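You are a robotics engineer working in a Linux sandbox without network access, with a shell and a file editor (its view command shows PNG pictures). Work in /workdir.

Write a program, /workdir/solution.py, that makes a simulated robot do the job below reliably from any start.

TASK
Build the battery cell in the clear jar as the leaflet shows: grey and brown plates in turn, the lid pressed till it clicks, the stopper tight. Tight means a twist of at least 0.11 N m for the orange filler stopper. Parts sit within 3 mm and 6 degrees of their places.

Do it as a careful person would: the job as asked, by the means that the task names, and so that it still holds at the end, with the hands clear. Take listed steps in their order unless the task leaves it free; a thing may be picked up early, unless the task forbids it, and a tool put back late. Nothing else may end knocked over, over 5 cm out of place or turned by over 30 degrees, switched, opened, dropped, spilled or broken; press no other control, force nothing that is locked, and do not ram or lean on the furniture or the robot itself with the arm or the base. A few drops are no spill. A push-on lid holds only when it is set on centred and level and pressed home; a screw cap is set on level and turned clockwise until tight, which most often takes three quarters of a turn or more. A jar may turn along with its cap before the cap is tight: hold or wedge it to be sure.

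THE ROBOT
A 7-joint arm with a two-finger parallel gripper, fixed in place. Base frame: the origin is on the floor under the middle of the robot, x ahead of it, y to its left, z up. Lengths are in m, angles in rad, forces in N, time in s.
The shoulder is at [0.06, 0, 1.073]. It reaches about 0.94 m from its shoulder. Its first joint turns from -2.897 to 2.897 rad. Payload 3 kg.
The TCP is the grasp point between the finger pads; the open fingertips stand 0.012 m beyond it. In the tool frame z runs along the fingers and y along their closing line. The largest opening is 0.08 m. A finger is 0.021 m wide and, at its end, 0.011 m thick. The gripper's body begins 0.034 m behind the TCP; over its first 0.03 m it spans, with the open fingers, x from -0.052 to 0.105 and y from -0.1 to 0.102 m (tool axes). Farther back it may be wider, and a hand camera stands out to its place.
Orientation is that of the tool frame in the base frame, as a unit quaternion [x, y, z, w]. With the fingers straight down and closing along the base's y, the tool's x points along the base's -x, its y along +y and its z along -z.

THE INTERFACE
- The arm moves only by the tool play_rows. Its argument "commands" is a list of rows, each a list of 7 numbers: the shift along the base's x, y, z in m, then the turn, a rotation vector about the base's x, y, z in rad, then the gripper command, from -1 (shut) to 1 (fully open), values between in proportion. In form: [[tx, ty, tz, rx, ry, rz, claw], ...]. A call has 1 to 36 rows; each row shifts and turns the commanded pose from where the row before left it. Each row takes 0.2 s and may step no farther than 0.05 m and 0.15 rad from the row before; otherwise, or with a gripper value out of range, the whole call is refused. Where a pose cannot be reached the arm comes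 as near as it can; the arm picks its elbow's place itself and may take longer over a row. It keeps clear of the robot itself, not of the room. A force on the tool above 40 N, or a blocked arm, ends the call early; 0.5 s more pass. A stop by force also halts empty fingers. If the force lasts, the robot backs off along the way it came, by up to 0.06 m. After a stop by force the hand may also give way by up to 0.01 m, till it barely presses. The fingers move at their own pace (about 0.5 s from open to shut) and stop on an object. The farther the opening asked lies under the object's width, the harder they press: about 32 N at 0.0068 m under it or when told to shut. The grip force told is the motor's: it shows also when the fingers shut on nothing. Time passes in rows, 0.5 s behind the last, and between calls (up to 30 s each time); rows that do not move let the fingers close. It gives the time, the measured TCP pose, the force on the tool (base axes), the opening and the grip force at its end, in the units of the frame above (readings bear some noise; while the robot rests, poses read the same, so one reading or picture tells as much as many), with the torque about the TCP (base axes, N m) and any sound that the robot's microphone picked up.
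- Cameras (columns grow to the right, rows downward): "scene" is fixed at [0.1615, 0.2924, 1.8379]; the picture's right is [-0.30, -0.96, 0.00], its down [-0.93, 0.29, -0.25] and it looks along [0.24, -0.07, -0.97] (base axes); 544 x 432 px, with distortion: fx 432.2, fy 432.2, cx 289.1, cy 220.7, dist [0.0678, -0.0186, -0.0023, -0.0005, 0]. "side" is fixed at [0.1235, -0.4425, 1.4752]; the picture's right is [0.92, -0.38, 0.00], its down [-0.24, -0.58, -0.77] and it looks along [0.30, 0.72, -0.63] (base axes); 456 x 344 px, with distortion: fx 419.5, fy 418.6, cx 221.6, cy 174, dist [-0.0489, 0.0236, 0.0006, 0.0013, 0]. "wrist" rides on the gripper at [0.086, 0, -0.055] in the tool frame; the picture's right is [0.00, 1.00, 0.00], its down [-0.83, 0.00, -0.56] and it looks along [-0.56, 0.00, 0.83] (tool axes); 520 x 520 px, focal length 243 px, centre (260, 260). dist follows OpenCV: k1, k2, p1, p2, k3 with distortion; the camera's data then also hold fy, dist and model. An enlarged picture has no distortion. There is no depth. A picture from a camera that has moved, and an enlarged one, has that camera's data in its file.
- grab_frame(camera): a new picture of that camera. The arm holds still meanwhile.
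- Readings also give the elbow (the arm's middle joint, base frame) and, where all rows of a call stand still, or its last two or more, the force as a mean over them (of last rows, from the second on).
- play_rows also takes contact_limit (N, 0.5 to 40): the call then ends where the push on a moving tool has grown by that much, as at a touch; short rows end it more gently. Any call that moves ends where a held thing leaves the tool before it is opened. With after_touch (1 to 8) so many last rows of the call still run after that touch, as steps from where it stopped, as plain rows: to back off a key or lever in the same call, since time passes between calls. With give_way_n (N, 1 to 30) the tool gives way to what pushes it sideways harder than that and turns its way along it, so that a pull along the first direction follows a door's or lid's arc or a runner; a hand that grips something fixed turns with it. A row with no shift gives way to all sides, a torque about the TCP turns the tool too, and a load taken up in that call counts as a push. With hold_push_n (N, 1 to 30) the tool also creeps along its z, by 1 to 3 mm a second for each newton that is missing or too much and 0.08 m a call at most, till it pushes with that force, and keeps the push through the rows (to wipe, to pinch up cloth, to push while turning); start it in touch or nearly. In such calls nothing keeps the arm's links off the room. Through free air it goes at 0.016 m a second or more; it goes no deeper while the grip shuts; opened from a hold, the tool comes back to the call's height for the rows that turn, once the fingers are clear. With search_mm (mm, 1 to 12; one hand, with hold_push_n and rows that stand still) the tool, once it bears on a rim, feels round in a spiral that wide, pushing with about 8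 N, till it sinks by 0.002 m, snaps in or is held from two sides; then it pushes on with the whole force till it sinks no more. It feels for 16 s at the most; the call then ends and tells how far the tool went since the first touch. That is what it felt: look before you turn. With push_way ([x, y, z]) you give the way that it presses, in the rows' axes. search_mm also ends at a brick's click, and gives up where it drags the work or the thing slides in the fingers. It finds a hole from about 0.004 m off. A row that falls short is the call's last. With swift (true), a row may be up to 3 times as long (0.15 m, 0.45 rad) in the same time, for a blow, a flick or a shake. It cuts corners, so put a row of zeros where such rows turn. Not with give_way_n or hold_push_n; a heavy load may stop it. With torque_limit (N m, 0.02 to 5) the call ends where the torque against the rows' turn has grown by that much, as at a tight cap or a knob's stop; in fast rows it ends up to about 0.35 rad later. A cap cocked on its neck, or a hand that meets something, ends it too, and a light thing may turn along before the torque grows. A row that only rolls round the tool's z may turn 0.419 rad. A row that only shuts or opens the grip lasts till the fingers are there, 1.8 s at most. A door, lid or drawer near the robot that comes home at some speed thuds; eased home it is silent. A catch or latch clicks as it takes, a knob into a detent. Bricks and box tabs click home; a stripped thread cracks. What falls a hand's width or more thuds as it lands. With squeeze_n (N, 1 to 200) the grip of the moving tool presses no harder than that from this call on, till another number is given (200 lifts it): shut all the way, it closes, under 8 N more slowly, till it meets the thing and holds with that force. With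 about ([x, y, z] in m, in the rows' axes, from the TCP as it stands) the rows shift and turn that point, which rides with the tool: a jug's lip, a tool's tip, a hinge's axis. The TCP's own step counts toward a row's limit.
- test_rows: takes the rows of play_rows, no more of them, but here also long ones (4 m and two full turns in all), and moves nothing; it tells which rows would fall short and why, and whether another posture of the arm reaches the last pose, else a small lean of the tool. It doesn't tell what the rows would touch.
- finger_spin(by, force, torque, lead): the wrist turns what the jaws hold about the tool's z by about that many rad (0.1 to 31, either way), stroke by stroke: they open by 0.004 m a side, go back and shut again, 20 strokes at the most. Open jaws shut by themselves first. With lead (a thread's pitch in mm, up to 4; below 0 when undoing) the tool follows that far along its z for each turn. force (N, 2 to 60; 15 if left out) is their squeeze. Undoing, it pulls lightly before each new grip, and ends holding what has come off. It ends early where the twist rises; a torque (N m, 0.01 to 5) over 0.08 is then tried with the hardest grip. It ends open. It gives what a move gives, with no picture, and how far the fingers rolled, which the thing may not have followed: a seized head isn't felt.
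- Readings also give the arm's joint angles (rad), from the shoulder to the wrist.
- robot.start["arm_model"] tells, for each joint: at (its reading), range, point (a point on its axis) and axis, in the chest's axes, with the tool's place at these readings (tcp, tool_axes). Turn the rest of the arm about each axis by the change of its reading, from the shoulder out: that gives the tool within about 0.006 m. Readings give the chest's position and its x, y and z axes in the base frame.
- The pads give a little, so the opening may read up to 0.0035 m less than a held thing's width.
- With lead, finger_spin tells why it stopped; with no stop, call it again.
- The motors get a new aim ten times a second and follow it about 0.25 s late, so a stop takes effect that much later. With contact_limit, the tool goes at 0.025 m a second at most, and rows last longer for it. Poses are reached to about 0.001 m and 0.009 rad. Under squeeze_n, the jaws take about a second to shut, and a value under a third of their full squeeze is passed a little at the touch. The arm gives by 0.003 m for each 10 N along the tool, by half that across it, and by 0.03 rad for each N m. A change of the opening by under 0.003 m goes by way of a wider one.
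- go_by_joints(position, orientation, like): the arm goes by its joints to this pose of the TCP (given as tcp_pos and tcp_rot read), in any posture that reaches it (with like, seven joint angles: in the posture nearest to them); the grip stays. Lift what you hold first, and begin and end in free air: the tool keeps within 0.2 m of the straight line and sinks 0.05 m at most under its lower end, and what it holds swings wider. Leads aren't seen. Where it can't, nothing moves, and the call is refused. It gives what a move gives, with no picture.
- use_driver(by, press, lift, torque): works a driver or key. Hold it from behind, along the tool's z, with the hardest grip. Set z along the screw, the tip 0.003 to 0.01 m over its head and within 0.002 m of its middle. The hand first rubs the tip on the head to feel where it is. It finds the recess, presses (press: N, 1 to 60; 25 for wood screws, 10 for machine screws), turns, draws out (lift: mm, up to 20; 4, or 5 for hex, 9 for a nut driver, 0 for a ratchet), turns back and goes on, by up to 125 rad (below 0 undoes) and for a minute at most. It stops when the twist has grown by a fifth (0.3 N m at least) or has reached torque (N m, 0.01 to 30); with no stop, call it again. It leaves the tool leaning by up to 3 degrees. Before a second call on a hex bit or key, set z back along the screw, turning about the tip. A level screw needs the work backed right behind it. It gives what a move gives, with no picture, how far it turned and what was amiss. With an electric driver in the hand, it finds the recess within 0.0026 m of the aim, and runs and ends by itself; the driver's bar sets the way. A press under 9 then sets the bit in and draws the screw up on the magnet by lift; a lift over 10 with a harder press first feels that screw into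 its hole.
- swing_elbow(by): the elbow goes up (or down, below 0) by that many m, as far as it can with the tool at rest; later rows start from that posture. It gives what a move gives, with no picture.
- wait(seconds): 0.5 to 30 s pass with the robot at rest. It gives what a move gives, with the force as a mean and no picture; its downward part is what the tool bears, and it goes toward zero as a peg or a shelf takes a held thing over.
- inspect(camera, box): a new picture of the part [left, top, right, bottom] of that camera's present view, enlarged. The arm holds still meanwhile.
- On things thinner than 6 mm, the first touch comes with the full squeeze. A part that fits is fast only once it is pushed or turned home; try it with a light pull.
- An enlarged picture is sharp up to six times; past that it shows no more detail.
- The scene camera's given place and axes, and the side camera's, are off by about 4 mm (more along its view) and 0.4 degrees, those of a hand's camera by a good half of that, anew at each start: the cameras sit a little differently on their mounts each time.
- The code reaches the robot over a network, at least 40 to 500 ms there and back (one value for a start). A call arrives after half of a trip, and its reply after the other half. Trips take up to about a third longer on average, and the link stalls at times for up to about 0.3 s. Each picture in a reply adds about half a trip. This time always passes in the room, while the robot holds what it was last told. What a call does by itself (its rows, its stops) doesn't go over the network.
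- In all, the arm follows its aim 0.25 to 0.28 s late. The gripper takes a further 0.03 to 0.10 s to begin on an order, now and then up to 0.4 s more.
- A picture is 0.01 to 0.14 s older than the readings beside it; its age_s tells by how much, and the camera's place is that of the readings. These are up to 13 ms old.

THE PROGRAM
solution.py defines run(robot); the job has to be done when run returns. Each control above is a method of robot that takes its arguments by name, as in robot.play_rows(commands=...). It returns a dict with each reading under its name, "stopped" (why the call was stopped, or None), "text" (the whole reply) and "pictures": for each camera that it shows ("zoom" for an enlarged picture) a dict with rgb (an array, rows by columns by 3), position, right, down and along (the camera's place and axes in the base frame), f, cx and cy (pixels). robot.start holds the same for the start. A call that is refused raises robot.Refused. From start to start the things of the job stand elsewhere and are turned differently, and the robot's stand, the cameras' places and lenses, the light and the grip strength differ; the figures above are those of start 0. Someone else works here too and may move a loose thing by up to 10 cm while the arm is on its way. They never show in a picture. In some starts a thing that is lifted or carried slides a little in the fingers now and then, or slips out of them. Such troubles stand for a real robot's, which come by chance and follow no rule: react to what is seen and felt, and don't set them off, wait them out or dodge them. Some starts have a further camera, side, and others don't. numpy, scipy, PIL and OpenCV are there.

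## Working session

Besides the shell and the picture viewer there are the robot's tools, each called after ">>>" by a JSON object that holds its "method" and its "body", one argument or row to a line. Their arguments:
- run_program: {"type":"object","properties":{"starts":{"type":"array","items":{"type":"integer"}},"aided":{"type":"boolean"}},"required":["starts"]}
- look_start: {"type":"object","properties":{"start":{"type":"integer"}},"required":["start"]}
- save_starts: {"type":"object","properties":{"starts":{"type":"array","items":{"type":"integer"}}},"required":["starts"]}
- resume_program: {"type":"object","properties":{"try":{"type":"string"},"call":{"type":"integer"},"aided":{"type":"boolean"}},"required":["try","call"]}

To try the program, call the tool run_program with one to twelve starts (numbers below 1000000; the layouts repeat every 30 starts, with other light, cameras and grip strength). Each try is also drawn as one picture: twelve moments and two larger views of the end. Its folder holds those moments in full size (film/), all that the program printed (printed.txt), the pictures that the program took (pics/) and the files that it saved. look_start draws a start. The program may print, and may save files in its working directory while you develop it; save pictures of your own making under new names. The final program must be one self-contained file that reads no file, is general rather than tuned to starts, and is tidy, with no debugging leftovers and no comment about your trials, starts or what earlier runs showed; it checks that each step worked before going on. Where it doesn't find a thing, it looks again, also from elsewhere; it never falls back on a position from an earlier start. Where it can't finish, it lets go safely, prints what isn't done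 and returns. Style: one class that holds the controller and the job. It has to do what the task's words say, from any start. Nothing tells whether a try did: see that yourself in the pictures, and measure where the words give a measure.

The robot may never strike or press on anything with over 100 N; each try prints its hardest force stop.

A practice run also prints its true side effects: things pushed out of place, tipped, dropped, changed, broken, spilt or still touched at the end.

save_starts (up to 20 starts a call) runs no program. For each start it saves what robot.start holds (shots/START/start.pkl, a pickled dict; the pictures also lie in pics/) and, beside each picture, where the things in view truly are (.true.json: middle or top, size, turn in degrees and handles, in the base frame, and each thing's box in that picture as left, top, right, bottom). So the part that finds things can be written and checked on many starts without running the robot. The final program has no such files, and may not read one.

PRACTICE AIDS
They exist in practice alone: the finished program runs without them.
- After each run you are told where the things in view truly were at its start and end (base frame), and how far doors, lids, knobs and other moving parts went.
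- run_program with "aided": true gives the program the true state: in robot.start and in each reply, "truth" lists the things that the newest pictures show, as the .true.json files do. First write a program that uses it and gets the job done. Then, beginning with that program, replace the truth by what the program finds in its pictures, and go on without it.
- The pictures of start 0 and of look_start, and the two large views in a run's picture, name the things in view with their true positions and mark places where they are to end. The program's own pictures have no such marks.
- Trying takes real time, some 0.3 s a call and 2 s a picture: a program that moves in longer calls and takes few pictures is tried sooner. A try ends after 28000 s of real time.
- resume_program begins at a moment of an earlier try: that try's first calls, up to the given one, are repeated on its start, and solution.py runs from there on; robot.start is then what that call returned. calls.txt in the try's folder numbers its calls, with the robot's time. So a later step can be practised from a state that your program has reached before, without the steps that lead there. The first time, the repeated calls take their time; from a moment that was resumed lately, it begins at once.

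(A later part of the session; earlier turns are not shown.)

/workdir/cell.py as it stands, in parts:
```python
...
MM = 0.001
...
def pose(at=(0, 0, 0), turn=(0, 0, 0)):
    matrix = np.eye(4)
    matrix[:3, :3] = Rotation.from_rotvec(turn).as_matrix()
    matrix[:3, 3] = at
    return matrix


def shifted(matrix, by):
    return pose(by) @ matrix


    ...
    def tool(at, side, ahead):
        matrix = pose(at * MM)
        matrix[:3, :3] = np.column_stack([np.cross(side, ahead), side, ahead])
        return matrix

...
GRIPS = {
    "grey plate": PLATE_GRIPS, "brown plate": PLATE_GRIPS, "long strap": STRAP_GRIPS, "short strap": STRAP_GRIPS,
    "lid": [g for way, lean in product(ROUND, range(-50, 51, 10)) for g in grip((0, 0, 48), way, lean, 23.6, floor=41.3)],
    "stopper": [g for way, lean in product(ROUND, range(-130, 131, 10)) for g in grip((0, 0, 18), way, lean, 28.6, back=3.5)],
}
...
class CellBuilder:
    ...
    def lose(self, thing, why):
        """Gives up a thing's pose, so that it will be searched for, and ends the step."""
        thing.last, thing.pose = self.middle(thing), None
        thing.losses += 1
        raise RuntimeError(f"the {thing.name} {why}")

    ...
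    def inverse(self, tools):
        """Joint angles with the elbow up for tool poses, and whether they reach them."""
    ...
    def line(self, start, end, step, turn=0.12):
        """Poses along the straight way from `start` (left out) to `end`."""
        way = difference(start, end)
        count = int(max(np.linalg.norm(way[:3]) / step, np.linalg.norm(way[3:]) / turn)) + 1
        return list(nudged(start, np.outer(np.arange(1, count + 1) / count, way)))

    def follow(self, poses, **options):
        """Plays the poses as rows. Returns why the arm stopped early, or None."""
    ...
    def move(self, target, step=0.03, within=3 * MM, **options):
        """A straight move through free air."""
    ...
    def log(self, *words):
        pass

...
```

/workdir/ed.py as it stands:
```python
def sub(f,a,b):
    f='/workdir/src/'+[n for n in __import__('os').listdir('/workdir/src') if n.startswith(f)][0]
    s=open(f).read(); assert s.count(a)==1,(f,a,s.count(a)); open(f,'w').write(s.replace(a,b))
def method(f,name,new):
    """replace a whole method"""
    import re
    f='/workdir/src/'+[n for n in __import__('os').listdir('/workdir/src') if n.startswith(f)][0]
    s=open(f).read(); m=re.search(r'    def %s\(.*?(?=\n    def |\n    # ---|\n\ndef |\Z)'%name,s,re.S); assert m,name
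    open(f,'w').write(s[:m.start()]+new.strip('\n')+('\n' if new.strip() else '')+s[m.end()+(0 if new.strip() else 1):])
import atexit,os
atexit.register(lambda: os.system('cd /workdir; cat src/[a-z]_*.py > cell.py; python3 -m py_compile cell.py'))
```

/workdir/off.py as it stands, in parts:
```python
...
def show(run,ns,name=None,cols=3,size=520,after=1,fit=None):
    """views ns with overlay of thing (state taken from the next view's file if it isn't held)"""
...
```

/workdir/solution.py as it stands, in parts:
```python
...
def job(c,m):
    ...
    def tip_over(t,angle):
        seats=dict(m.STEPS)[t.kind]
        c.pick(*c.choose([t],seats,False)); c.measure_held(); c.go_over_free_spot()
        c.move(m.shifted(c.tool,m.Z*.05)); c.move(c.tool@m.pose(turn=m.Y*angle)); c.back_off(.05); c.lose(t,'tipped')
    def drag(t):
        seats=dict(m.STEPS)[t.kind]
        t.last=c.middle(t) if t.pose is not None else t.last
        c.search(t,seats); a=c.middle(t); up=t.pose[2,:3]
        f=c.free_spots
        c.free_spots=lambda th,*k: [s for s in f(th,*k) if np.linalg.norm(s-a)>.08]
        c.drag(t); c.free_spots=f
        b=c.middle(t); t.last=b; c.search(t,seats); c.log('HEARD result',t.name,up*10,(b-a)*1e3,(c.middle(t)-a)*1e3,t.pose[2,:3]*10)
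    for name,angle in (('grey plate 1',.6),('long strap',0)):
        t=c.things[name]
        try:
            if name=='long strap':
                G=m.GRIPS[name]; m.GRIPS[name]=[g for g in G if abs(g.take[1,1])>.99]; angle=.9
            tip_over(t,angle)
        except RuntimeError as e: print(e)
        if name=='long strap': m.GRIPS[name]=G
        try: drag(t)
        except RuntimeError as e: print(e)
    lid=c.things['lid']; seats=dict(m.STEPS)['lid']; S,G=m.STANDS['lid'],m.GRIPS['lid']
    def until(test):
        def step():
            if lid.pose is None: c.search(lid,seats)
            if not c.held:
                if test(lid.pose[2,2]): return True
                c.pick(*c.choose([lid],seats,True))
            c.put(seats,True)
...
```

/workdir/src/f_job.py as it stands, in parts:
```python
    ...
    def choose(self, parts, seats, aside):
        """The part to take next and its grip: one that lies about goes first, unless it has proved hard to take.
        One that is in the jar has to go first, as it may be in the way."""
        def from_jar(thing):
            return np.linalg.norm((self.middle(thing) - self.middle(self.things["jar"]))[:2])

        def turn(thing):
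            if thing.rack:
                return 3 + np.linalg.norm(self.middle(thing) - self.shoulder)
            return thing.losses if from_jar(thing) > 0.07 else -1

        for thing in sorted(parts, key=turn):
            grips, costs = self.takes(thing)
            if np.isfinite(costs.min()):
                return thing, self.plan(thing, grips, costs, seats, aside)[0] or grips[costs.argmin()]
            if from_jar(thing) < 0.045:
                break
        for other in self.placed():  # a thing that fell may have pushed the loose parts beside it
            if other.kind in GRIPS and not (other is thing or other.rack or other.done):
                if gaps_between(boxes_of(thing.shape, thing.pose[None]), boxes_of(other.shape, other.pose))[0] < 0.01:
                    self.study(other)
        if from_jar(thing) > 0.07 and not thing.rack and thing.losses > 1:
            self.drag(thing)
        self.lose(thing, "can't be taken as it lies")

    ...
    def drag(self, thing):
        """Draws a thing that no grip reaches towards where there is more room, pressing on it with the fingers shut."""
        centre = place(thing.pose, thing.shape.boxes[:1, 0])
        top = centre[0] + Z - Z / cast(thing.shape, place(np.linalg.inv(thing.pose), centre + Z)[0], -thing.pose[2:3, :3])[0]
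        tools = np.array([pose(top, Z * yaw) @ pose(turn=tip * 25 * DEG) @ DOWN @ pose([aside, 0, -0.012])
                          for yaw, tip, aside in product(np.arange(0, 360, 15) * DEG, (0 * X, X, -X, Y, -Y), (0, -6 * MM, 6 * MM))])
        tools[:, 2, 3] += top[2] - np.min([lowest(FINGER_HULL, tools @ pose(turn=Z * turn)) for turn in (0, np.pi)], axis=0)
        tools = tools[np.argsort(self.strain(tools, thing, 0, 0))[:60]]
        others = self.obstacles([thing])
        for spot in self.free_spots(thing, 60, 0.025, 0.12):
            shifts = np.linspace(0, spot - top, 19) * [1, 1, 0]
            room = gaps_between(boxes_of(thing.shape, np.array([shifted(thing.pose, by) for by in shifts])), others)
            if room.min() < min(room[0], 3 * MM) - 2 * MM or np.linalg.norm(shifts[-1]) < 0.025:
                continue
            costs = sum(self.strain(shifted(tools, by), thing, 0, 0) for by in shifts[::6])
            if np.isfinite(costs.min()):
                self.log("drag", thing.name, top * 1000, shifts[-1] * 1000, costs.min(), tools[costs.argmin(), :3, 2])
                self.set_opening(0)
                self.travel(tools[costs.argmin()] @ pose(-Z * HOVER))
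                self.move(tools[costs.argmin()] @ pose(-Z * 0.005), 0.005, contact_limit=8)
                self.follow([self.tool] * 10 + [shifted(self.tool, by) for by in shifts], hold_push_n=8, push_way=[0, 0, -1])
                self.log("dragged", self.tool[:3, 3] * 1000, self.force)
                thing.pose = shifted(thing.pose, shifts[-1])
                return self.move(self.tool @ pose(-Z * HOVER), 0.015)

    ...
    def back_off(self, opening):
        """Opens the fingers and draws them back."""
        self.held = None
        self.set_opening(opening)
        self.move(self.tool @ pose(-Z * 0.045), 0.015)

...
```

>>> {"method": "run_program", "body": {
  "starts": [101,108,190]
}}

```text
start 101: the program ran to its end; ended at 838 s after 318 calls; force stops 1, the hardest at 40 N; side effects: none; picture: runs/039_start101/film.png
truly, at the start (base frame, m): grey negative plate middle [0.452, -0.489, 0.794], turned -175.0 degrees; grey negative plate middle [0.455, -0.529, 0.794], turned -175.0 degrees; grey negative plate middle [0.459, -0.569, 0.794], turned -175.0 degrees; grey negative plate middle [0.462, -0.609, 0.794], turned -175.0 degrees; grey negative plate middle [0.465, -0.649, 0.794], turned -175.0 degrees; long post strap middle [0.217, -0.344, 0.758], turned -129.0 degrees; brown positive plate middle [0.042, -0.357, 0.794], turned 168.0 degrees; brown positive plate middle [0.034, -0.396, 0.794], turned 168.0 degrees; brown positive plate middle [0.026, -0.435, 0.794], turned 168.0 degrees; brown positive plate middle [0.018, -0.475, 0.794], turned 168.0 degrees; short post strap middle [-0.187, -0.478, 0.758], turned -112.0 degrees; black cell lid middle [0.325, -0.57, 0.767], turned 1.0 degrees; orange filler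 stopper middle [0.2, -0.601, 0.754], turned 92.0 degrees; brown plate board middle [0.03, -0.416, 0.753], turned 168.0 degrees; clear cell jar middle [0.2, -0.46, 0.792], turned 180.0 degrees; vent rest middle [0.12, -0.605, 0.748], turned 180.0 degrees
truly, at the end (base frame, m): grey negative plate middle [0.452, -0.489, 0.794], turned -175.0 degrees; grey negative plate middle [0.455, -0.529, 0.794], turned -175.0 degrees; grey negative plate middle [0.459, -0.569, 0.794], turned -175.0 degrees; grey negative plate middle [0.462, -0.609, 0.794], turned -175.0 degrees; grey negative plate middle [0.491, -0.368, 0.742], turned -123.0 degrees; long post strap middle [0.318, -0.381, 0.758], turned 146.0 degrees; brown positive plate middle [0.042, -0.357, 0.794], turned 168.0 degrees; brown positive plate middle [0.034, -0.396, 0.794], turned 168.0 degrees; brown positive plate middle [0.026, -0.435, 0.794], turned 168.0 degrees; brown positive plate middle [0.018, -0.475, 0.794], turned 168.0 degrees; short post strap middle [-0.187, -0.478, 0.758], turned -112.0 degrees; black cell lid middle [-0.341, -0.494, 0.767], turned 61.0 degrees; orange filler stopper middle [0.2, -0.601, 0.754], turned 92.0 degrees; clear cell jar middle [0.2, -0.46, 0.792], turned 180.0 degrees; brown plate board middle [0.03, -0.416, 0.753], turned 168.0 degrees; vent rest middle [0.12, -0.605, 0.748], turned 180.0 degrees

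start 108: the program ran to its end; ended at 532 s after 216 calls; force stops 1, the hardest at 40 N; side effects: none; picture: runs/039_start108/film.png
truly, at the start (base frame, m): grey negative plate middle [0.078, 0.729, 0.794], turned -36.0 degrees; grey negative plate middle [0.101, 0.761, 0.794], turned -36.0 degrees; grey negative plate middle [0.125, 0.793, 0.794], turned -36.0 degrees; grey negative plate middle [0.148, 0.826, 0.794], turned -36.0 degrees; grey negative plate middle [0.172, 0.858, 0.794], turned -36.0 degrees; long post strap middle [0.156, 0.516, 0.758], turned 39.0 degrees; brown positive plate middle [0.419, 0.395, 0.794], turned -38.0 degrees; brown positive plate middle [0.444, 0.427, 0.794], turned -38.0 degrees; brown positive plate middle [0.469, 0.458, 0.794], turned -38.0 degrees; brown positive plate middle [0.494, 0.49, 0.794], turned -38.0 degrees; short post strap middle [0.355, 0.343, 0.758], turned 159.0 degrees; black cell lid middle [0.286, 0.747, 0.767], turned 62.0 degrees; orange filler stopper middle [0.549, 0.582, 0.754], turned 34.0 degrees; clear cell jar middle [0.255, 0.608, 0.792], turned -45.0 degrees; brown plate board middle [0.456, 0.442, 0.753], turned -38.0 degrees; vent rest middle [0.414, 0.654, 0.748], turned -45.0 degrees
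truly, at the end (base frame, m): grey negative plate middle [0.078, 0.729, 0.794], turned -36.0 degrees; grey negative plate middle [0.101, 0.761, 0.794], turned -36.0 degrees; grey negative plate middle [0.125, 0.794, 0.794], turned -36.0 degrees; grey negative plate middle [0.148, 0.826, 0.794], turned -36.0 degrees; grey negative plate middle [0.287, 0.389, 0.742], turned -176.0 degrees; long post strap middle [0.607, 0.304, 0.751], turned -118.0 degrees; brown positive plate middle [0.419, 0.395, 0.794], turned -38.0 degrees; brown positive plate middle [0.444, 0.427, 0.794], turned -38.0 degrees; brown positive plate middle [0.469, 0.458, 0.794], turned -38.0 degrees; brown positive plate middle [0.494, 0.49, 0.794], turned -38.0 degrees; short post strap middle [0.355, 0.343, 0.758], turned 159.0 degrees; black cell lid middle [0.602, 0.214, 0.767], turned 150.0 degrees; orange filler stopper middle [0.549, 0.582, 0.754], turned 34.0 degrees; clear cell jar middle [0.255, 0.608, 0.792], turned -45.0 degrees

start 190: the program ran to its end; ended at 615 s after 320 calls; force stops 0; side effects: none; picture: runs/039_start190/film.png
truly, at the start (base frame, m): grey negative plate middle [0.1, 0.545, 0.794], turned -31.0 degrees; grey negative plate middle [0.121, 0.579, 0.794], turned -31.0 degrees; grey negative plate middle [0.141, 0.613, 0.794], turned -31.0 degrees; grey negative plate middle [0.162, 0.648, 0.794], turned -31.0 degrees; grey negative plate middle [0.182, 0.682, 0.794], turned -31.0 degrees; long post strap middle [-0.044, 0.736, 0.758], turned -80.0 degrees; brown positive plate middle [0.369, 0.179, 0.794], turned -32.0 degrees; brown positive plate middle [0.39, 0.213, 0.794], turned -32.0 degrees; brown positive plate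 middle [0.411, 0.247, 0.794], turned -32.0 degrees; brown positive plate middle [0.432, 0.28, 0.794], turned -32.0 degrees; short post strap middle [0.211, 0.326, 0.758], turned -178.0 degrees; black cell lid middle [0.466, 0.409, 0.767], turned 54.0 degrees; orange filler stopper middle [0.291, 0.592, 0.754], turned -80.0 degrees; brown plate board middle [0.401, 0.23, 0.753], turned -32.0 degrees; vent rest middle [0.414, 0.513, 0.748], turned -45.0 degrees; clear cell jar middle [0.255, 0.467, 0.792], turned -45.0 degrees
truly, at the end (base frame, m):
```

```bash
cd /workdir; for s in 101 108 190; do echo "=== $s"; grep "drag\|HEARD\|STOPPED\|Trying\|Traceback\|Error\|^the \|built" runs/039_start$s/log.txt | cut -c1-220; done
```

```text
=== 101
the grey plate 1 tipped
[25|168] drag grey plate 1 [ 393.  -413.6  743.1] [87.  53.6 -0. ] 0.1911 [ 0.  0. -1.]
[25|188] dragged [ 474.2 -356.2  756. ] [-2.3 -1.5  8.2]
[31|224] HEARD result grey plate 1 [ 0. 10. -0.] [87.  53.6  0. ] [85.6 53.   0.2] [ 0. 10. -0.]
the long strap tipped
[40|293] drag long strap [ 315.4 -372.7  775.3] [ 24.6 -87.3  -0. ] 2.7384 [ 0.  0. -1.]
[40|314] STOPPED stopped in row 15: the force on the tool passed its limit at 40 N (the readings are from after the stop); the commanded pose is now the measured one
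[40|314] dragged [ 314.5 -387.4  787.8] [-0.2  0.4  0.3]
[46|353] HEARD result long strap [-0.  0. 10.] [ 24.6 -87.3   0. ] [ 1.9 -8.4  0.3] [ 0.  0. 10.]
Trying again, as the lid is not between the fingers.
[60|470] HEARD on its side
Trying again, as the lid is not where it was.
Trying again, as the lid is not where it was.
Trying again, as the lid is not where it was.
Trying again, as the lid is not where it was.
[97|733] HEARD overturned
[103|770] drag lid [-342.5 -419.8  794.7] [  2.5 -80.2  -0. ] 0.0024 [ 0.  0. -1.]
[103|790] dragged [-343.1 -507.3  769.9] [-0.9  0.3  7.7]
[109|827] HEARD result lid [  0.  -0. -10.] [  2.5 -80.2   0. ] [  0.7 -73.7   0. ] [ -0.2   0.  -10. ]
=== 108
the grey plate 1 tipped
[23|144] drag grey plate 1 [283.3 397.  743.3] [36.7 63.  -0. ] 1.8932 [ 0.  0. -1.]
[23|164] STOPPED stopped in row 14: the force on the tool passed its limit at 40 N (the readings are from after the stop); the commanded pose is now the measured one
[23|164] dragged [285.9 402.1 756.9] [ 0.9 -0.8  0.3]
[29|195] HEARD result grey plate 1 [-0. 10.  0.] [36.7 63.   0. ] [ 2.8  6.3 -0.3] [-0. 10.  0.]
the arm falls short of its aim
[38|259] drag long strap [613.  314.6 761.8] [-73.  -54.6  -0. ] 0.0092 [ 0.  0. -1.]
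the long strap slipped out of the fingers
[43|299] HEARD on its side
Trying again, as the lid is not where it was.
Trying again, as the lid is not where it was.
[65|431] HEARD overturned
[71|469] drag lid [621.9 120.4 794.2] [-21.9  99.6  -0. ] 0.0069 [ 0.  0. -1.]
[71|488] dragged [605.6 223.  770.2] [ 0.6 -2.6  9.7]
[77|522] HEARD result lid [  0.  -0. -10.] [-21.9  99.6   0. ] [-19.3  93.4   0. ] [ -0.   0. -10.]
=== 190
the arm falls short of its aim
[26|155] drag grey plate 1 [752.8 153.2 743.5] [-92.8 -13.2  -0. ] 0.0061 [ 0.  0. -1.]
[26|174] dragged [656.2 136.9 755.9] [1.9 0.4 7.1]
[32|207] HEARD result grey plate 1 [-0. 10. -0.] [-92.8 -13.2   0. ] [-91.5 -12.9  -0.2] [-0. 10. -0.]
the arm falls short of its aim
[41|273] drag long strap [ -8.9 622.6 761.7] [-51.1  57.4  -0. ] 0.0006 [ 0.  0. -1.]
the long strap slipped out of the fingers
[46|316] HEARD on its side
Trying again, as the lid does not go into its place.
Trying again, as the lid does not go into its place.
Trying again, as the lid does not go into its place.
Trying again, as the lid does not go into its place.
Trying again, as the lid had to be laid down.
[108|518] HEARD overturned
[114|553] drag lid [453.3 403.7 794.4] [ 86.7 -23.7  -0. ] 0.0062 [ 0.  0. -1.]
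[114|572] dragged [541.  381.4 770.3] [-2.9  0.7  8.7]
[120|606] HEARD result lid [ -0.   0. -10.] [ 86.7 -23.7   0. ] [ 84.3 -22.5   0. ] [  0.   -0.1 -10. ]
```

```bash
cd /workdir; cat > /tmp/e.py <<'E'
from ed import *
sub('f','''                self.follow([self.tool] * 10 + [shifted(self.tool, by) for by in shifts], hold_push_n=8, push_way=[0, 0, -1])
''','''                self.follow(self.line(self.tool, shifted(self.tool, -Z * 0.02), 0.8 * MM), contact_limit=3)
                self.log("touched", self.tool[:3, 3] * 1000, self.force)
                self.follow([shifted(self.tool, by - Z * 2.5 * MM) for by in shifts], contact_limit=20)
''')
E
python3 - < /tmp/e.py; python3 - <<'E'
s=open('/workdir/solution.py').read()
s=s.replace("""        c.move(m.shifted(c.tool,m.Z*.05)); c.move(c.tool@m.pose(turn=m.Y*angle)); c.back_off(.05); c.lose(t,'tipped')""",
"""        c.move(m.shifted(c.tool,m.Z*.05))
        for a in (angle,-angle):
            if c.inverse((c.tool@m.pose(turn=m.Y*a))[None])[1][0]: break
        c.follow(c.line(c.tool,c.tool@m.pose(turn=m.Y*a),.03)); c.back_off(.05); c.lose(t,'tipped')""")
s=s.replace("angle=.9","angle=1.1").replace("m.GRIPS[name]=[g for g in G if abs(g.take[1,1])>.99]","m.GRIPS[name]=[g for g in G if abs(g.take[1,1])>.99]")
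s=s.replace("        try: drag(t)\n","        try: drag(t); drag(t)\n")
open('/workdir/solution.py','w').write(s)
E
grep -n "lid is not where\|lid does not go\|had to be" -B3 runs/039_start101/log.txt runs/039_start190/log.txt | grep -v "cand\|find " | cut -c1-190 | head -50
```

```text
runs/039_start101/log.txt-221-[60|470] plan lid 59.42 (0.0045, array([0. , 0.6, 0.8]), 'base')
runs/039_start101/log.txt-222-[61|483] confirm lid 0.67 0.53 [-0.1 -0.7 -0.2  0.4 -0.4 -0. ]
runs/039_start101/log.txt-223-[62|486] confirm lid 0.67 0.4 [ 0.2 -0.4  0.1 -0.  -0.2  0.1]
runs/039_start101/log.txt:224:Trying again, as the lid is not where it was.
--
runs/039_start101/log.txt-251-[68|525] plan lid 59.02 (0.0045, array([0. , 0.7, 0.7]), 'base')
runs/039_start101/log.txt-252-[69|535] confirm lid 0.66 0.46 [ 0.3 -0.2  0.3  0.2 -0.3 -0.1]
runs/039_start101/log.txt-253-[70|539] confirm lid 0.44 0.33 [ 0.1 -0.2 -0.3 -0.2  0.1  0.3]
runs/039_start101/log.txt:254:Trying again, as the lid is not where it was.
--
runs/039_start101/log.txt-284-[76|578] plan lid 59.08 (0.0045, array([0. , 0.7, 0.7]), 'base')
runs/039_start101/log.txt-285-[77|588] confirm lid 0.64 0.45 [ 0.1 -0.4  0.3  0.2 -0.4 -0.2]
runs/039_start101/log.txt-286-[78|592] confirm lid 0.42 0.27 [-0.1  0.  -0.2 -0.3  0.3  0.3]
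runs/039_start101/log.txt:287:Trying again, as the lid is not where it was.
--
runs/039_start101/log.txt-317-[84|627] plan lid 58.21 (0.0045, array([0. , 0.7, 0.7]), 'base')
runs/039_start101/log.txt-318-[85|638] confirm lid 0.65 0.47 [ 0.  -0.5  0.2  0.2 -0.4 -0.2]
runs/039_start101/log.txt-319-[86|642] confirm lid 0.46 0.32 [-0.4  0.3 -0.3 -0.1  0.5  0.3]
runs/039_start101/log.txt:320:Trying again, as the lid is not where it was.
--
runs/039_start190/log.txt-220-[61|370] held lid [0.98, 0.93] 0.88 [-0.   0.   0.   0.  -0.1 -0. ]
runs/039_start190/log.txt-221-[61|373] lower lid 6 4.6 [0.4 0.2 0.9] 
runs/039_start190/log.txt-222-[62|373] held lid [0.81, 0.76] 0.89 [-0.  -0.  -0.1 -0.2  0.1 -0. ]
runs/039_start190/log.txt:223:Trying again, as the lid does not go into its place.
--
runs/039_start190/log.txt-241-[74|405] held lid [0.98, 0.93] 0.83 [ 0.  0.  0.  0. -0. -0.]
runs/039_start190/log.txt-242-[74|408] lower lid 6 4.3 [ 0.1 -0.5  1.5] 
runs/039_start190/log.txt-243-[75|408] held lid [0.98, 0.93] 0.83 [ 0.   0.   0.   0.1 -0.  -0. ]
runs/039_start190/log.txt:244:Trying again, as the lid does not go into its place.
--
runs/039_start190/log.txt-262-[87|438] held lid [0.95, 0.9] 0.83 [-0. -0. -0. -0.  0.  0.]
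runs/039_start190/log.txt-263-[87|441] lower lid 6 4.5 [-0.1  0.6  1.1] 
runs/039_start190/log.txt-264-[88|441] held lid [0.94, 0.89] 0.88 [ 0.  0.  0.  0. -0. -0.]
runs/039_start190/log.txt:265:Trying again, as the lid does not go into its place.
--
runs/039_start190/log.txt-283-[100|472] held lid [0.98, 0.93] 0.87 [ 0.  -0.   0.  -0.1 -0.  -0. ]
runs/039_start190/log.txt-284-[100|475] lower lid 6 4.3 [-0.9 -0.5  0.3] 
runs/039_start190/log.txt-285-[101|475] held lid [0.95, 0.89] 0.9 [-0.1 -0.  -0.1 -0.1  0.1  0.1]
runs/039_start190/log.txt:286:Trying again, as the lid does not go into its place.
runs/039_start190/log.txt-287-[102|476] held lid [0.97, 0.92] 0.88 [-0. -0.  0. -0. -0. -0.]
runs/039_start190/log.txt-288-[102|476] plan lid 48.12 (0.0069, array([0. , 0.5, 0.9]), 'base')
runs/039_start190/log.txt:289:Trying again, as the lid had to be laid down.
```

>>> {"method": "run_program", "body": {
  "starts": [101,108,190,193]
}}

```text
start 101: the program ran to its end; ended at 805 s after 291 calls; force stops 0; side effects: none; picture: runs/040_start101/film.png
truly, at the start (base frame, m): grey negative plate middle [0.452, -0.489, 0.794], turned -175.0 degrees; grey negative plate middle [0.455, -0.529, 0.794], turned -175.0 degrees; grey negative plate middle [0.459, -0.569, 0.794], turned -175.0 degrees; grey negative plate middle [0.462, -0.609, 0.794], turned -175.0 degrees; grey negative plate middle [0.465, -0.649, 0.794], turned -175.0 degrees; long post strap middle [0.217, -0.344, 0.758], turned -129.0 degrees; brown positive plate middle [0.042, -0.357, 0.794], turned 168.0 degrees; brown positive plate middle [0.034, -0.396, 0.794], turned 168.0 degrees; brown positive plate middle [0.026, -0.435, 0.794], turned 168.0 degrees; brown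 positive plate middle [0.018, -0.475, 0.794], turned 168.0 degrees; short post strap middle [-0.187, -0.478, 0.758], turned -112.0 degrees; black cell lid middle [0.325, -0.57, 0.767], turned 1.0 degrees; orange filler stopper middle [0.2, -0.601, 0.754], turned 92.0 degrees; brown plate board middle [0.03, -0.416, 0.753], turned 168.0 degrees; clear cell jar middle [0.2, -0.46, 0.792], turned 180.0 degrees; vent rest middle [0.12, -0.605, 0.748], turned 180.0 degrees
truly, at the end (base frame, m): grey negative plate middle [0.452, -0.489, 0.794], turned -175.0 degrees; grey negative plate middle [0.455, -0.529, 0.794], turned -175.0 degrees; grey negative plate middle [0.459, -0.569, 0.794], turned -175.0 degrees; grey negative plate middle [0.462, -0.609, 0.794], turned -175.0 degrees; grey negative plate middle [0.403, -0.384, 0.742], turned -121.0 degrees; long post strap middle [0.0, -0.581, 0.758], turned -93.0 degrees; brown positive plate middle [0.042, -0.357, 0.794], turned 168.0 degrees; brown positive plate middle [0.034, -0.396, 0.794], turned 168.0 degrees; brown positive plate middle [0.026, -0.435, 0.794], turned 168.0 degrees; brown positive plate middle [0.018, -0.475, 0.794], turned 168.0 degrees; short post strap middle [-0.187, -0.478, 0.758], turned -112.0 degrees; black cell lid middle [-0.352, -0.523, 0.767], turned -19.0 degrees; orange filler stopper middle [0.2, -0.601, 0.754], turned 92.0 degrees; clear cell jar middle [0.2, -0.46, 0.792], turned 180.0 degrees; brown plate board middle [0.03, -0.416, 0.753], turned 168.0 degrees; vent rest middle [0.12, -0.605, 0.748], turned 180.0 degrees

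start 108: the program ran to its end; ended at 945 s after 361 calls; force stops 2, the hardest at 40 N; side effects: none; picture: runs/040_start108/film.png
truly, at the start (base frame, m): grey negative plate middle [0.078, 0.729, 0.794], turned -36.0 degrees; grey negative plate middle [0.101, 0.761, 0.794], turned -36.0 degrees; grey negative plate middle [0.125, 0.793, 0.794], turned -36.0 degrees; grey negative plate middle [0.148, 0.826, 0.794], turned -36.0 degrees; grey negative plate middle [0.172, 0.858, 0.794], turned -36.0 degrees; long post strap middle [0.156, 0.516, 0.758], turned 39.0 degrees; brown positive plate middle [0.419, 0.395, 0.794], turned -38.0 degrees; brown positive plate middle [0.444, 0.427, 0.794], turned -38.0 degrees; brown positive plate middle [0.469, 0.458, 0.794], turned -38.0 degrees; brown positive plate middle [0.494, 0.49, 0.794], turned -38.0 degrees; short post strap middle [0.355, 0.343, 0.758], turned 159.0 degrees; black cell lid middle [0.286, 0.747, 0.767], turned 62.0 degrees; orange filler stopper middle [0.549, 0.582, 0.754], turned 34.0 degrees; clear cell jar middle [0.255, 0.608, 0.792], turned -45.0 degrees; brown plate board middle [0.456, 0.442, 0.753], turned -38.0 degrees; vent rest middle [0.414, 0.654, 0.748], turned -45.0 degrees
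truly, at the end (base frame, m): grey negative plate middle [0.078, 0.729, 0.794], turned -36.0 degrees; grey negative plate middle [0.101, 0.761, 0.794], turned -36.0 degrees; grey negative plate middle [0.125, 0.794, 0.794], turned -36.0 degrees; grey negative plate middle [0.149, 0.827, 0.794], turned -36.0 degrees; grey negative plate middle [0.268, 0.375, 0.742], turned 180.0 degrees; long post strap middle [0.599, 0.278, 0.758], turned 63.0 degrees; brown positive plate middle [0.419, 0.395, 0.794], turned -38.0 degrees; brown positive plate middle [0.444, 0.427, 0.794], turned -38.0 degrees; brown positive plate middle [0.469, 0.458, 0.794], turned -38.0 degrees; brown positive plate middle [0.494, 0.49, 0.794], turned -38.0 degrees; short post strap middle [0.355, 0.343, 0.758], turned 159.0 degrees; black cell lid middle [0.512, 0.202, 0.767], turned 83.0 degrees; orange filler stopper middle [0.549, 0.582, 0.754], turned 34.0 degrees; clear cell jar middle [0.255, 0.608, 0.792], turned -45.0 degrees

start 190: the program ran to its end; ended at 672 s after 258 calls; force stops 1, the hardest at 40 N; side effects: none; picture: runs/040_start190/film.png
truly, at the start (base frame, m): grey negative plate middle [0.1, 0.545, 0.794], turned -31.0 degrees; grey negative plate middle [0.121, 0.579, 0.794], turned -31.0 degrees; grey negative plate middle [0.141, 0.613, 0.794], turned -31.0 degrees; grey negative plate middle [0.162, 0.648, 0.794], turned -31.0 degrees; grey negative plate middle [0.182, 0.682, 0.794], turned -31.0 degrees; long post strap middle [-0.044, 0.736, 0.758], turned -80.0 degrees; brown positive plate middle [0.369, 0.179, 0.794], turned -32.0 degrees; brown positive plate middle [0.39, 0.213, 0.794], turned -32.0 degrees; brown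 positive plate middle [0.411, 0.247, 0.794], turned -32.0 degrees; brown positive plate middle [0.432, 0.28, 0.794], turned -32.0 degrees; short post strap middle [0.211, 0.326, 0.758], turned -178.0 degrees; black cell lid middle [0.466, 0.409, 0.767], turned 54.0 degrees; orange filler stopper middle [0.291, 0.592, 0.754], turned -80.0 degrees; brown plate board middle [0.401, 0.23, 0.753], turned -32.0 degrees; vent rest middle [0.414, 0.513, 0.748], turned -45.0 degrees; clear cell jar middle [0.255, 0.467, 0.792], turned -45.0 degrees
truly, at the end (base frame, m): grey negative plate middle [0.103, 0.541, 0.794], turned -30.0 degrees; grey negative plate middle [0.128, 0.57, 0.801], turned -29.0 degrees; grey negative plate middle [0.143, 0.611, 0.794], turned -30.0 degrees; grey negative plate middle [0.162, 0.646, 0.794], turned -30.0 degrees; grey negative plate middle [0.602, 0.185, 0.742], turned -69.0 degrees; long post strap middle [-0.001, 0.604, 0.758], turned -59.0 degrees; brown positive plate middle [0.369, 0.179, 0.794], turned -32.0 degrees; brown positive plate middle [0.39, 0.213, 0.794], turned -32.0 degrees; brown positive plate middle [0.411, 0.247, 0.794], turned -32.0 degrees; brown positive plate middle [0.432, 0.28, 0.794], turned -32.0 degrees; short post strap middle [0.211, 0.326, 0.758], turned -178.0 degrees; black cell lid middle [0.552, 0.08, 0.767], turned -132.0 degrees; orange filler stopper middle [0.291, 0.592, 0.754], turned -80.0 degrees; clear cell jar middle [0.255, 0.467, 0.792], turned -45.0 degrees

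start 193: the program ran to its end; ended at 1347 s after 527 calls; force stops 3, the hardest at 40 N; side effects: none; picture: runs/040_start193/film.png
truly, at the start (base frame, m): grey negative plate middle [0.397, 0.517, 0.794], turned -87.0 degrees; grey negative plate middle [0.437, 0.519, 0.794], turned -87.0 degrees; grey negative plate middle [0.477, 0.521, 0.794], turned -87.0 degrees; grey negative plate middle [0.517, 0.523, 0.794], turned -87.0 degrees; grey negative plate middle [0.557, 0.525, 0.794], turned -87.0 degrees; long post strap middle [0.518, 0.63, 0.758], turned -66.0 degrees; brown positive plate middle [0.432, 0.026, 0.794], turned -93.0 degrees; brown positive plate middle [0.472, 0.023, 0.794], turned -93.0 degrees; brown positive plate middle [0.512, 0.021, 0.794], turned -93.0 degrees; brown positive plate middle [0.552, 0.019, 0.794], turned -93.0 degrees; short post strap middle [0.407, 0.181, 0.758], turned -149.0 degrees; black cell lid middle [0.666, 0.506, 0.767], turned 180.0 degrees; orange filler stopper middle [0.699, 0.079, 0.754], turned -94.0 degrees; clear cell jar middle [0.51, 0.3, 0.792], turned -90.0 degrees
truly, at the end (base frame, m): grey negative plate middle [0.397, 0.517, 0.794], turned -87.0 degrees; grey negative plate middle [0.437, 0.519, 0.794], turned -87.0 degrees; grey negative plate middle [0.477, 0.521, 0.794], turned -87.0 degrees; grey negative plate middle [0.517, 0.523, 0.794], turned -87.0 degrees; grey negative plate middle [0.546, -0.185, 0.742], turned -80.0 degrees; long post strap middle [0.632, -0.102, 0.758], turned -149.0 degrees; brown positive plate middle [0.432, 0.026, 0.794], turned -93.0 degrees; brown positive plate middle [0.472, 0.023, 0.794], turned -93.0 degrees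; brown positive plate middle [0.512, 0.021, 0.794], turned -93.0 degrees; brown positive plate middle [0.552, 0.019, 0.794], turned -93.0 degrees; short post strap middle [0.407, 0.181, 0.758], turned -149.0 degrees; black cell lid middle [0.507, -0.28, 0.767], turned -5.0 degrees; orange filler stopper middle [0.699, 0.079, 0.754], turned -94.0 degrees; clear cell jar middle [0.51, 0.3, 0.792], turned -90.0 degrees; brown plate board middle [0.492, 0.022, 0.753], turned -93.0 degrees
```

```bash
cd /workdir; for s in 101 108 190 193; do echo "=== $s"; grep "drag\|touched\|HEARD res\|STOPPED\|Traceback\|Error\|^the " runs/040_start$s/log.txt | cut -c1-170; done
```

```text
=== 101
the grey plate 1 tipped
[25|174] drag grey plate 1 [ 396.  -397.3  743.2] [84.  37.3 -0. ] 0.1038 [ 0.  0. -1.]
[25|190] touched [ 395.6 -398.4  756.2] [ 0.1 -0.1 -0.4]
[25|196] dragged [ 479.2 -361.5  756. ] [-2.6 -1.1  7.8]
[31|232] HEARD result grey plate 1 [-0. 10. -0.] [84.  37.3  0. ] [82.3 37.  -0.1] [ 0. 10. -0.]
[37|271] drag grey plate 1 [ 478.6 -359.7  742.8] [-98.6 -20.3  -0. ] 0.0136 [ 0.  0. -1.]
[37|287] touched [ 473.  -357.8  756. ] [-0.4  0.4 -0.6]
[37|292] dragged [ 374.9 -376.3  755.9] [ 2.3 -0.6  6.8]
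[43|329] HEARD result grey plate 1 [ 0. 10. -0.] [-98.6 -20.3   0. ] [-88.1 -17.2   0.2] [ 0. 10. -0.]
the long strap slipped out of the fingers
[53|399] drag long strap [-176.  -599.7  775.7] [96.  -0.3 -0. ] 0.0077 [ 0.  0. -1.]
[53|415] touched [-175.6 -594.   788. ] [ 1.4 -0.5  0.1]
[53|420] dragged [ -80.5 -595.4  787.8] [-0.2 -0.5  7.7]
[59|455] HEARD result long strap [-0. -0. 10.] [96.  -0.3  0. ] [87.7 -3.1 -0.1] [ 0. -0. 10.]
[65|495] drag long strap [ -88.4 -603.1  775.6] [88.4 23.1 -0. ] 0.0555 [ 0.  0. -1.]
[65|512] touched [ -86.1 -608.3  787.9] [0.  0.  0.6]
[65|516] dragged [   1.2 -586.3  788.1] [-2.1 -1.5  5.3]
[71|555] HEARD result long strap [ 0. -0. 10.] [88.4 23.1  0. ] [87.5 22.1 -0.1] [-0.  0. 10.]
[74|581] STOPPED stopped in row 8: the held thing left the tool; the commanded pose is now the measured one
[97|731] drag lid [-340.6 -561.   794.3] [-19.4 101.   -0. ] 0.0014 [ 0.  0. -1.]
[97|751] touched [-342.2 -568.7  791.4] [0.1 0.7 0.3]
[97|757] dragged [-361.8 -467.   787.8] [0.2 0.5 0. ]
[103|794] HEARD result lid [  0.1  -0.1 -10. ] [-19.4 101.    0. ] [-12.5  38.2  -0. ] [  0.  -0. -10.]
=== 108
the grey plate 1 tipped
[23|149] drag grey plate 1 [270.6 389.2 743. ] [49.4 70.8 -0. ] 0.4914 [ 0.  0. -1.]
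[23|164] touched [266.8 394.6 756. ] [ 0.2 -0.1  0.3]
[23|165] STOPPED stopped in row 3: the force on the tool passed its limit at 40 N (the readings are from after the stop); the commanded pose is now the measured one
[23|165] dragged [268.4 396.9 755.7] [-0.8 -0.3 -1. ]
[29|199] HEARD result grey plate 1 [-0. 10.  0.] [49.4 70.8  0. ] [0.6 1.4 0.1] [ 0. 10.  0.]
[35|235] drag grey plate 1 [271.2 390.7 743. ] [48.8 69.3 -0. ] 0.5648 [ 0.  0. -1.]
[35|249] touched [267.6 396.3 755.9] [-0.1  0.3  0.5]
[35|250] STOPPED stopped in row 3: the force on the tool passed its limit at 40 N (the readings are from after the stop); the commanded pose is now the measured one
[35|250] dragged [269.3 398.7 756. ] [-0.2 -0.3  0.2]
[41|284] HEARD result grey plate 1 [-0. 10.  0.] [48.8 69.3  0. ] [-2.6 -1.9 -0.2] [ 0. 10.  0.]
the long strap tipped
[50|352] drag long strap [604.6 296.6 775.3] [-24.6 -76.6  -0. ] 0.0034 [ 0.  0. -1.]
[50|367] touched [600.  292.4 787.8] [ 0.3 -0.8 -0.3]
[50|372] dragged [575.1 214.6 785.3] [ 0.4 -0.6  0.2]
[56|403] HEARD result long strap [-0.  0. 10.] [-24.6 -76.6   0. ] [ -1.  -16.8   0. ] [ 0. -0. 10.]
[62|439] drag long strap [603.4 279.9 775.4] [-83.4 -39.9  -0. ] 0.0052 [ 0.  0. -1.]
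[62|454] touched [598.8 275.6 788. ] [-0.6 -0.3  0.1]
[62|459] dragged [515.7 235.8 785.4] [ 0.4  0.2 -0.8]
[68|490] HEARD result long strap [ 0. -0. 10.] [-83.4 -39.9   0. ] [-3.8 -1.8 -0.2] [ 0. -0. 10.]
[111|786] drag lid [474.  316.1 835. ] [  6.  -56.1  -0. ] 0.0017 [ 0.  0. -1.]
[111|801] touched [477.4 320.9 848.1] [0.  0.5 0.4]
[111|806] dragged [482.6 266.  850.6] [-4.5  1.2 13.8]
[123|877] drag lid [469.6 226.9 794.3] [ 90.4 -46.9  -0. ] 0.0031 [ 0.  0. -1.]
[123|896] touched [465.3 223.  790.6] [ 0.6 -0.5 -0.8]
[123|901] dragged [555.4 175.9 788.1] [-1.  -0.1  0.3]
[129|935] HEARD result lid [  0.  -0. -10.] [ 90.4 -46.9   0. ] [ 42.8 -24.3  -0.1] [  0.  -0. -10.]
=== 190
the grey plate 1 tipped
[26|159] drag grey plate 1 [709.9 135.8 743.4] [-129.9    4.2   -0. ] 0.0077 [ 0.  0. -1.]
[26|174] touched [704.7 133.9 756.1] [0.1 0.6 0.2]
[26|180] dragged [576.6 137.3 756. ] [ 2.5 -1.3  3.9]
[32|214] HEARD result grey plate 1 [  0. -10.   0.] [-129.9    4.2    0. ] [-128.8    3.2   -0.2] [  0. -10.   0.]
[38|249] drag grey plate 1 [581.3 138.4 743.2] [38.7 61.6 -0. ] 0.0045 [ 0.  0. -1.]
[38|263] touched [584.8 142.7 755.8] [-0.2  0.4  0. ]
[38|268] dragged [625.5 205.  756. ] [-0.9 -0.6  8.3]
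[44|299] HEARD result grey plate 1 [  0. -10.   0.] [38.7 61.6  0. ] [33.2 52.3  0.1] [  0. -10.   0.]
the long strap tipped
[53|364] drag long strap [ -0.7 600.  775.5] [-19.3  80.   -0. ] 0.6168 [ 0.  0. -1.]
[53|379] touched [ -3.5 604.8 787.9] [-0.5 -0.2  0.3]
[53|380] STOPPED stopped in row 4: the force on the tool passed its limit at 40 N (the readings are from after the stop); the commanded pose is now the measured one
[53|380] dragged [ -4.2 608.4 787.9] [-1.  -0.7  1.3]
[59|412] HEARD result long strap [-0.  0. 10.] [-19.3  80.    0. ] [0.  1.3 0.1] [-0.  0. 10.]
[65|448] drag long strap [ -0.9 601.4 775.6] [-19.1  78.6  -0. ] 0.4782 [ 0.  0. -1.]
[65|462] touched [ -5.  607.6 788. ] [-0.2 -0.8 -0.4]
[65|467] dragged [-25.1 686.9 785.4] [-0.2  0.2  0.2]
[71|499] HEARD result long strap [-0.  0. 10.] [-19.1  78.6   0. ] [-0.1  2.3 -0. ] [-0.  0. 10.]
[88|607] drag lid [500.2 119.8 794.4] [ 79.8 -79.8  -0. ] 0.0047 [ 0.  0. -1.]
[88|625] touched [506.8 121.4 790.7] [-1.2  0.5  0.2]
[88|631] dragged [585.3  41.7 789.6] [-0.1  0.2 -0.3]
[94|662] HEARD result lid [  0.   0. -10.] [ 79.8 -79.8   0. ] [ 51.4 -39.6  -0.1] [  0.   0. -10.]
=== 193
the grey plate 1 tipped
[23|142] drag grey plate 1 [ 675.1 -248.7  742. ] [-95.1  68.7  -0. ] 0.0011 [ 0.  0. -1.]
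[23|158] touched [ 668.7 -250.   752.1] [0.5 0.1 0.3]
[23|164] dragged [ 579.1 -186.   752. ] [ 0.5  0.3 -0.9]
[29|196] HEARD result grey plate 1 [ -0. -10.   0.] [-95.1  68.7   0. ] [-61.7 -42.5   0.2] [  0. -10.   0.]
[35|230] drag grey plate 1 [ 613.2 -289.6  742.4] [-53.2 109.6  -0. ] 0.0017 [ 0.  0. -1.]
[35|244] touched [ 619.5 -289.5  756.1] [ 0.6  0.2 -0.2]
[35|250] dragged [ 564.8 -181.5  756. ] [ 0.4 -1.2  3.1]
[41|281] HEARD result grey plate 1 [  0. -10.   0.] [-53.2 109.6   0. ] [-53.7 106.6  -0.1] [ -0. -10.   0.]
the long strap tipped
[50|352] drag long strap [ 628.  -104.   774.2] [72. 44. -0.] 0.0007 [ 0.  0. -1.]
[50|366] touched [ 627.8 -103.3  788. ] [0.6 0.1 0.4]
[50|367] STOPPED stopped in row 5: the force on the tool passed its limit at 40 N (the readings are from after the stop); the commanded pose is now the measured one
[50|367] dragged [634.7 -99.9 788. ] [ 0.2 -0.3  0.2]
[56|398] HEARD result long strap [ 0.  0. 10.] [72. 44.  0.] [3.4 0.9 0.3] [-0.  0. 10.]
[62|431] drag long strap [ 631.5 -103.1  774.4] [68.5 43.1 -0. ] 0.0007 [ 0.  0. -1.]
[62|445] touched [ 631.1 -102.9  787.8] [-0.1  0.   0.5]
[62|446] STOPPED stopped in row 3: the force on the tool passed its limit at 40 N (the readings are from after the stop); the commanded pose is now the measured one
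[62|446] dragged [ 633.1 -102.6  788.1] [ 0.8 -0.9  0.1]
[68|477] HEARD result long strap [ 0. -0. 10.] [68.5 43.1  0. ] [ 0.8  1.2 -0.2] [-0.  0. 10.]
[85|582] drag lid [802.7 -55.1 834.1] [-62.7  15.1  -0. ] 0.0031 [ 0.  0. -1.]
[85|596] touched [799.  -58.2 847.9] [-0.6 -1.6  0.2]
[85|600] dragged [736.6 -44.2 851.3] [ 1.3 -0.3 10.1]
[91|633] drag lid [776.5 -46.8 833.6] [ 23.5 -13.2  -0. ] 0.0025 [ 0.  0. -1.]
[91|648] touched [771.4 -48.  848. ] [-0.8 -0.5  0.8]
[91|652] dragged [794.9 -61.  848.1] [-2.2  0.3  6.4]
[97|684] drag lid [789.9 -51.2 833.9] [-49.9  11.2  -0. ] 0.0033 [ 0.  0. -1.]
[97|699] touched [785.1 -52.2 847.9] [-0.6 -0.5  0.8]
[97|702] dragged [752.2 -45.9 848.1] [ 1.  -0.3  5.5]
[103|736] drag lid [772.5 -45.9 833.8] [ 27.5 -14.1  -0. ] 0.0026 [ 0.  0. -1.]
[103|751] touched [767.3 -47.6 848. ] [-0.8 -0.6  0. ]
[103|754] dragged [784.8 -56.2 848. ] [-1.  -0.7  2.4]
[109|786] drag lid [783.5 -50.1 834. ] [-43.5  10.1  -0. ] 0.0033 [ 0.  0. -1.]
[109|800] touched [779.1 -53.1 848.1] [0.  0.5 0.5]
[109|805] dragged [736.  -42.9 847.9] [ 0.  -1.1  4.4]
[115|838] drag lid [764.6 -39.  834. ] [ 35.4 -21.   -0. ] 0.003 [ 0.  0. -1.]
[115|853] touched [757.1 -40.3 848.2] [ 0.2 -0.1  0.8]
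[115|856] STOPPED stopped in row 11: the force on the tool passed its limit at 40 N (the readings are from after the stop); the commanded pose is now the measured one
[115|856] dragged [773.  -51.4 848.3] [-0.1 -0.9  0.1]
[121|888] drag lid [774.5 -42.4 833.9] [ 25.5 -17.6  -0. ] 0.0028 [ 0.  0. -1.]
[121|903] touched [769.7 -42.9 847.9] [-0.5  0.   0.2]
[121|907] dragged [788.  -57.4 848.1] [ 1.  -0.3  4.4]
[127|938] drag lid [786.8 -48.8 833.9] [-46.8   8.8  -0. ] 0.0034 [ 0.  0. -1.]
[127|953] touched [780.7 -51.  848.2] [-0.6 -0.2  0. ]
[127|958] dragged [734.7 -42.  848.1] [2.3 0.1 4.3]
[133|991] drag lid [762.2 -38.2 833.9] [ 37.8 -21.8  -0. ] 0.003 [ 0.  0. -1.]
[133|1007] touched [756.  -40.1 848. ] [-0.7  0.7  0.7]
[133|1012] dragged [792.7 -62.9 848. ] [-1.3 -0.8  5.3]
[139|1043] drag lid [788.2 -48.4 833.7] [-48.2   8.4  -0. ] 0.0034 [ 0.  0. -1.]
[139|1060] touched [782.3 -50.5 848. ] [-0.7  0.8  1.3]
[139|1064] dragged [736.3 -42.1 850.2] [ 1.7 -0.2 10.6]
[145|1098] drag lid [773.6 -39.6 834.2] [ 26.4 -20.4  -0. ] 0.003 [ 0.  0. -1.]
[145|1113] touched [768.  -43.2 847.9] [-0.7 -0.7  0.4]
[145|1118] dragged [793.8 -62.6 847.8] [ 0.5 -0.5  1.6]
[151|1150] drag lid [789.5 -46.  833.9] [-49.5   6.   -0. ] 0.0036 [ 0.  0. -1.]
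[151|1166] touched [782.2 -48.4 847.9] [0.1 0.5 0.8]
[151|1170] dragged [735.8 -42.8 847.9] [ 2.1 -1.1  5.4]
[168|1280] drag lid [ 443.  -261.1  793.1] [ 97.  -38.9  -0. ] 0.0043 [ 0.  0. -1.]
[168|1298] touched [ 437.4 -260.9  790.2] [0.6 0.4 1.1]
[168|1304] dragged [ 534.5 -300.7  787.1] [-0.5  0.2  0.2]
[174|1336] HEARD result lid [ -0.   0. -10.] [ 97.  -38.9   0. ] [ 64.5 -18.7   0.1] [ -0.  -0. -10.]
```

```bash
cd /workdir; cat > /tmp/e.py <<'E'
from ed import *
sub('f','shifted(self.tool, -Z * 0.02), 0.8 * MM), contact_limit=3)','shifted(self.tool, -Z * 0.045), 0.8 * MM), contact_limit=3)')
sub('f','thing.losses > 1:','thing.losses > 2:')
E
python3 - < /tmp/e.py; sed -n '/tipped/,/drag grey/p' runs/040_start193/log.txt | head -40 | cut -c1-150; cat > /tmp/t.py <<'E'
from off import *
show('040_start193',[18,19,20,21,22,23],'grey plate 1',size=420,after=0)
E
python3 - < /tmp/t.py
```

```text
the grey plate 1 tipped
[20|125] recognise grey plate 1 [0. 0. 0.] [556.2 524.8 791.6]
[20|125]   cand grey plate 1 [ 661.9 -249.6  739.6] 0.88 0.67 0.93 True
[20|125]   cand grey plate 1 [ 661.8 -249.5  739.8] 0.88 0.67 0.93 True
[20|125]   cand grey plate 1 [ 661.7 -249.8  739.1] 0.88 0.67 0.93 True
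[20|125]   cand grey plate 1 [ 661.7 -249.7  739.4] 0.88 0.67 0.93 True
[20|125]   cand grey plate 1 [ 662.3 -249.9  739.4] 0.77 0.52 0.87 True
[20|125]   cand grey plate 1 [ 689.  -248.8  739. ] 0.8 0.56 0.86 True
[20|125]   cand grey plate 1 [ 689.  -248.7  739.2] 0.77 0.52 0.86 True
[20|125] find grey plate 1 True [74.3 74.1 74.  73.7 60.4 57.6 56.1] [ 661.7 -249.8  739.1]
[20|125]   cand grey plate 1 [ 689.  -249.1  739.7] 0.75 0.51 0.85 True
[20|125]   cand grey plate 1 [ 662.1 -250.   739.6] 0.74 0.51 0.85 True
[20|125] find grey plate 1 False [59.2 58. ] [ 689.  -249.1  739.7]
[20|125]   cand grey plate 1 [ 661.6 -249.8  739.8] 0.86 0.66 0.92 True
[20|125] find grey plate 1 False [72.6] [ 661.6 -249.8  739.8]
[23|142] recognise grey plate 1 [0. 0. 0.] [556.2 524.8 791.6]
[23|142]   cand grey plate 1 [ 661.6 -249.2  740. ] 0.96 0.69 0.98 True
[23|142]   cand grey plate 1 [ 661.6 -249.2  740. ] 0.96 0.69 0.98 True
[23|142]   cand grey plate 1 [ 661.6 -249.2  740.1] 0.96 0.69 0.98 True
[23|142]   cand grey plate 1 [ 661.7 -249.3  739.9] 0.83 0.53 0.9 True
[23|142]   cand grey plate 1 [ 688.6 -248.2  739.9] 0.86 0.55 0.9 True
[23|142] find grey plate 1 True [77.8 77.8 77.7 62.2 59.2] [ 661.6 -249.2  740. ]
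[23|142]   cand grey plate 1 [ 661.7 -249.3  739.9] 0.84 0.53 0.9 True
[23|142]   cand grey plate 1 [ 688.6 -248.2  740. ] 0.84 0.55 0.9 True
[23|142] find grey plate 1 False [64.7 63.3] [ 688.6 -248.2  740. ]
[23|142]   cand grey plate 1 [ 661.6 -249.2  740. ] 0.96 0.69 0.98 True
[23|142] find grey plate 1 False [77.6] [ 661.6 -249.2  740. ]
[23|142] drag grey plate 1 [ 675.1 -248.7  742. ] [-95.1  68.7  -0. ] 0.0011 [ 0.  0. -1.]
the long strap tipped
[47|333]   cand long strap [ 627.5 -105.1  753.4] 0.73 0.68 0.84 True
[47|333]   cand long strap [ 627.5 -105.1  753.4] 0.73 0.68 0.83 True
[47|333]   cand long strap [ 627.5 -105.1  753.4] 0.73 0.68 0.83 True
[47|333]   cand long strap [ 627.5 -105.1  753.4] 0.73 0.68 0.84 True
[47|333] find long strap True [69.6 69.5 69.3 68. ] [ 627.5 -105.1  753.4]
[47|333]   cand long strap [ 626.7 -105.2  754.8] 0.7 0.65 0.8 True
[47|333] find long strap False [66.4] [ 626.7 -105.2  754.8]
[47|333]   cand long strap [ 639.3 -100.1  749.9] 0.49 0.22 0.69 True
[47|333] find long strap False [] 0
[50|352]   cand long strap [ 628.  -104.   756.1] 0.75 0.66 0.89 True
[50|352]   cand long strap [ 628.  -104.   756.1] 0.75 0.66 0.89 True
```

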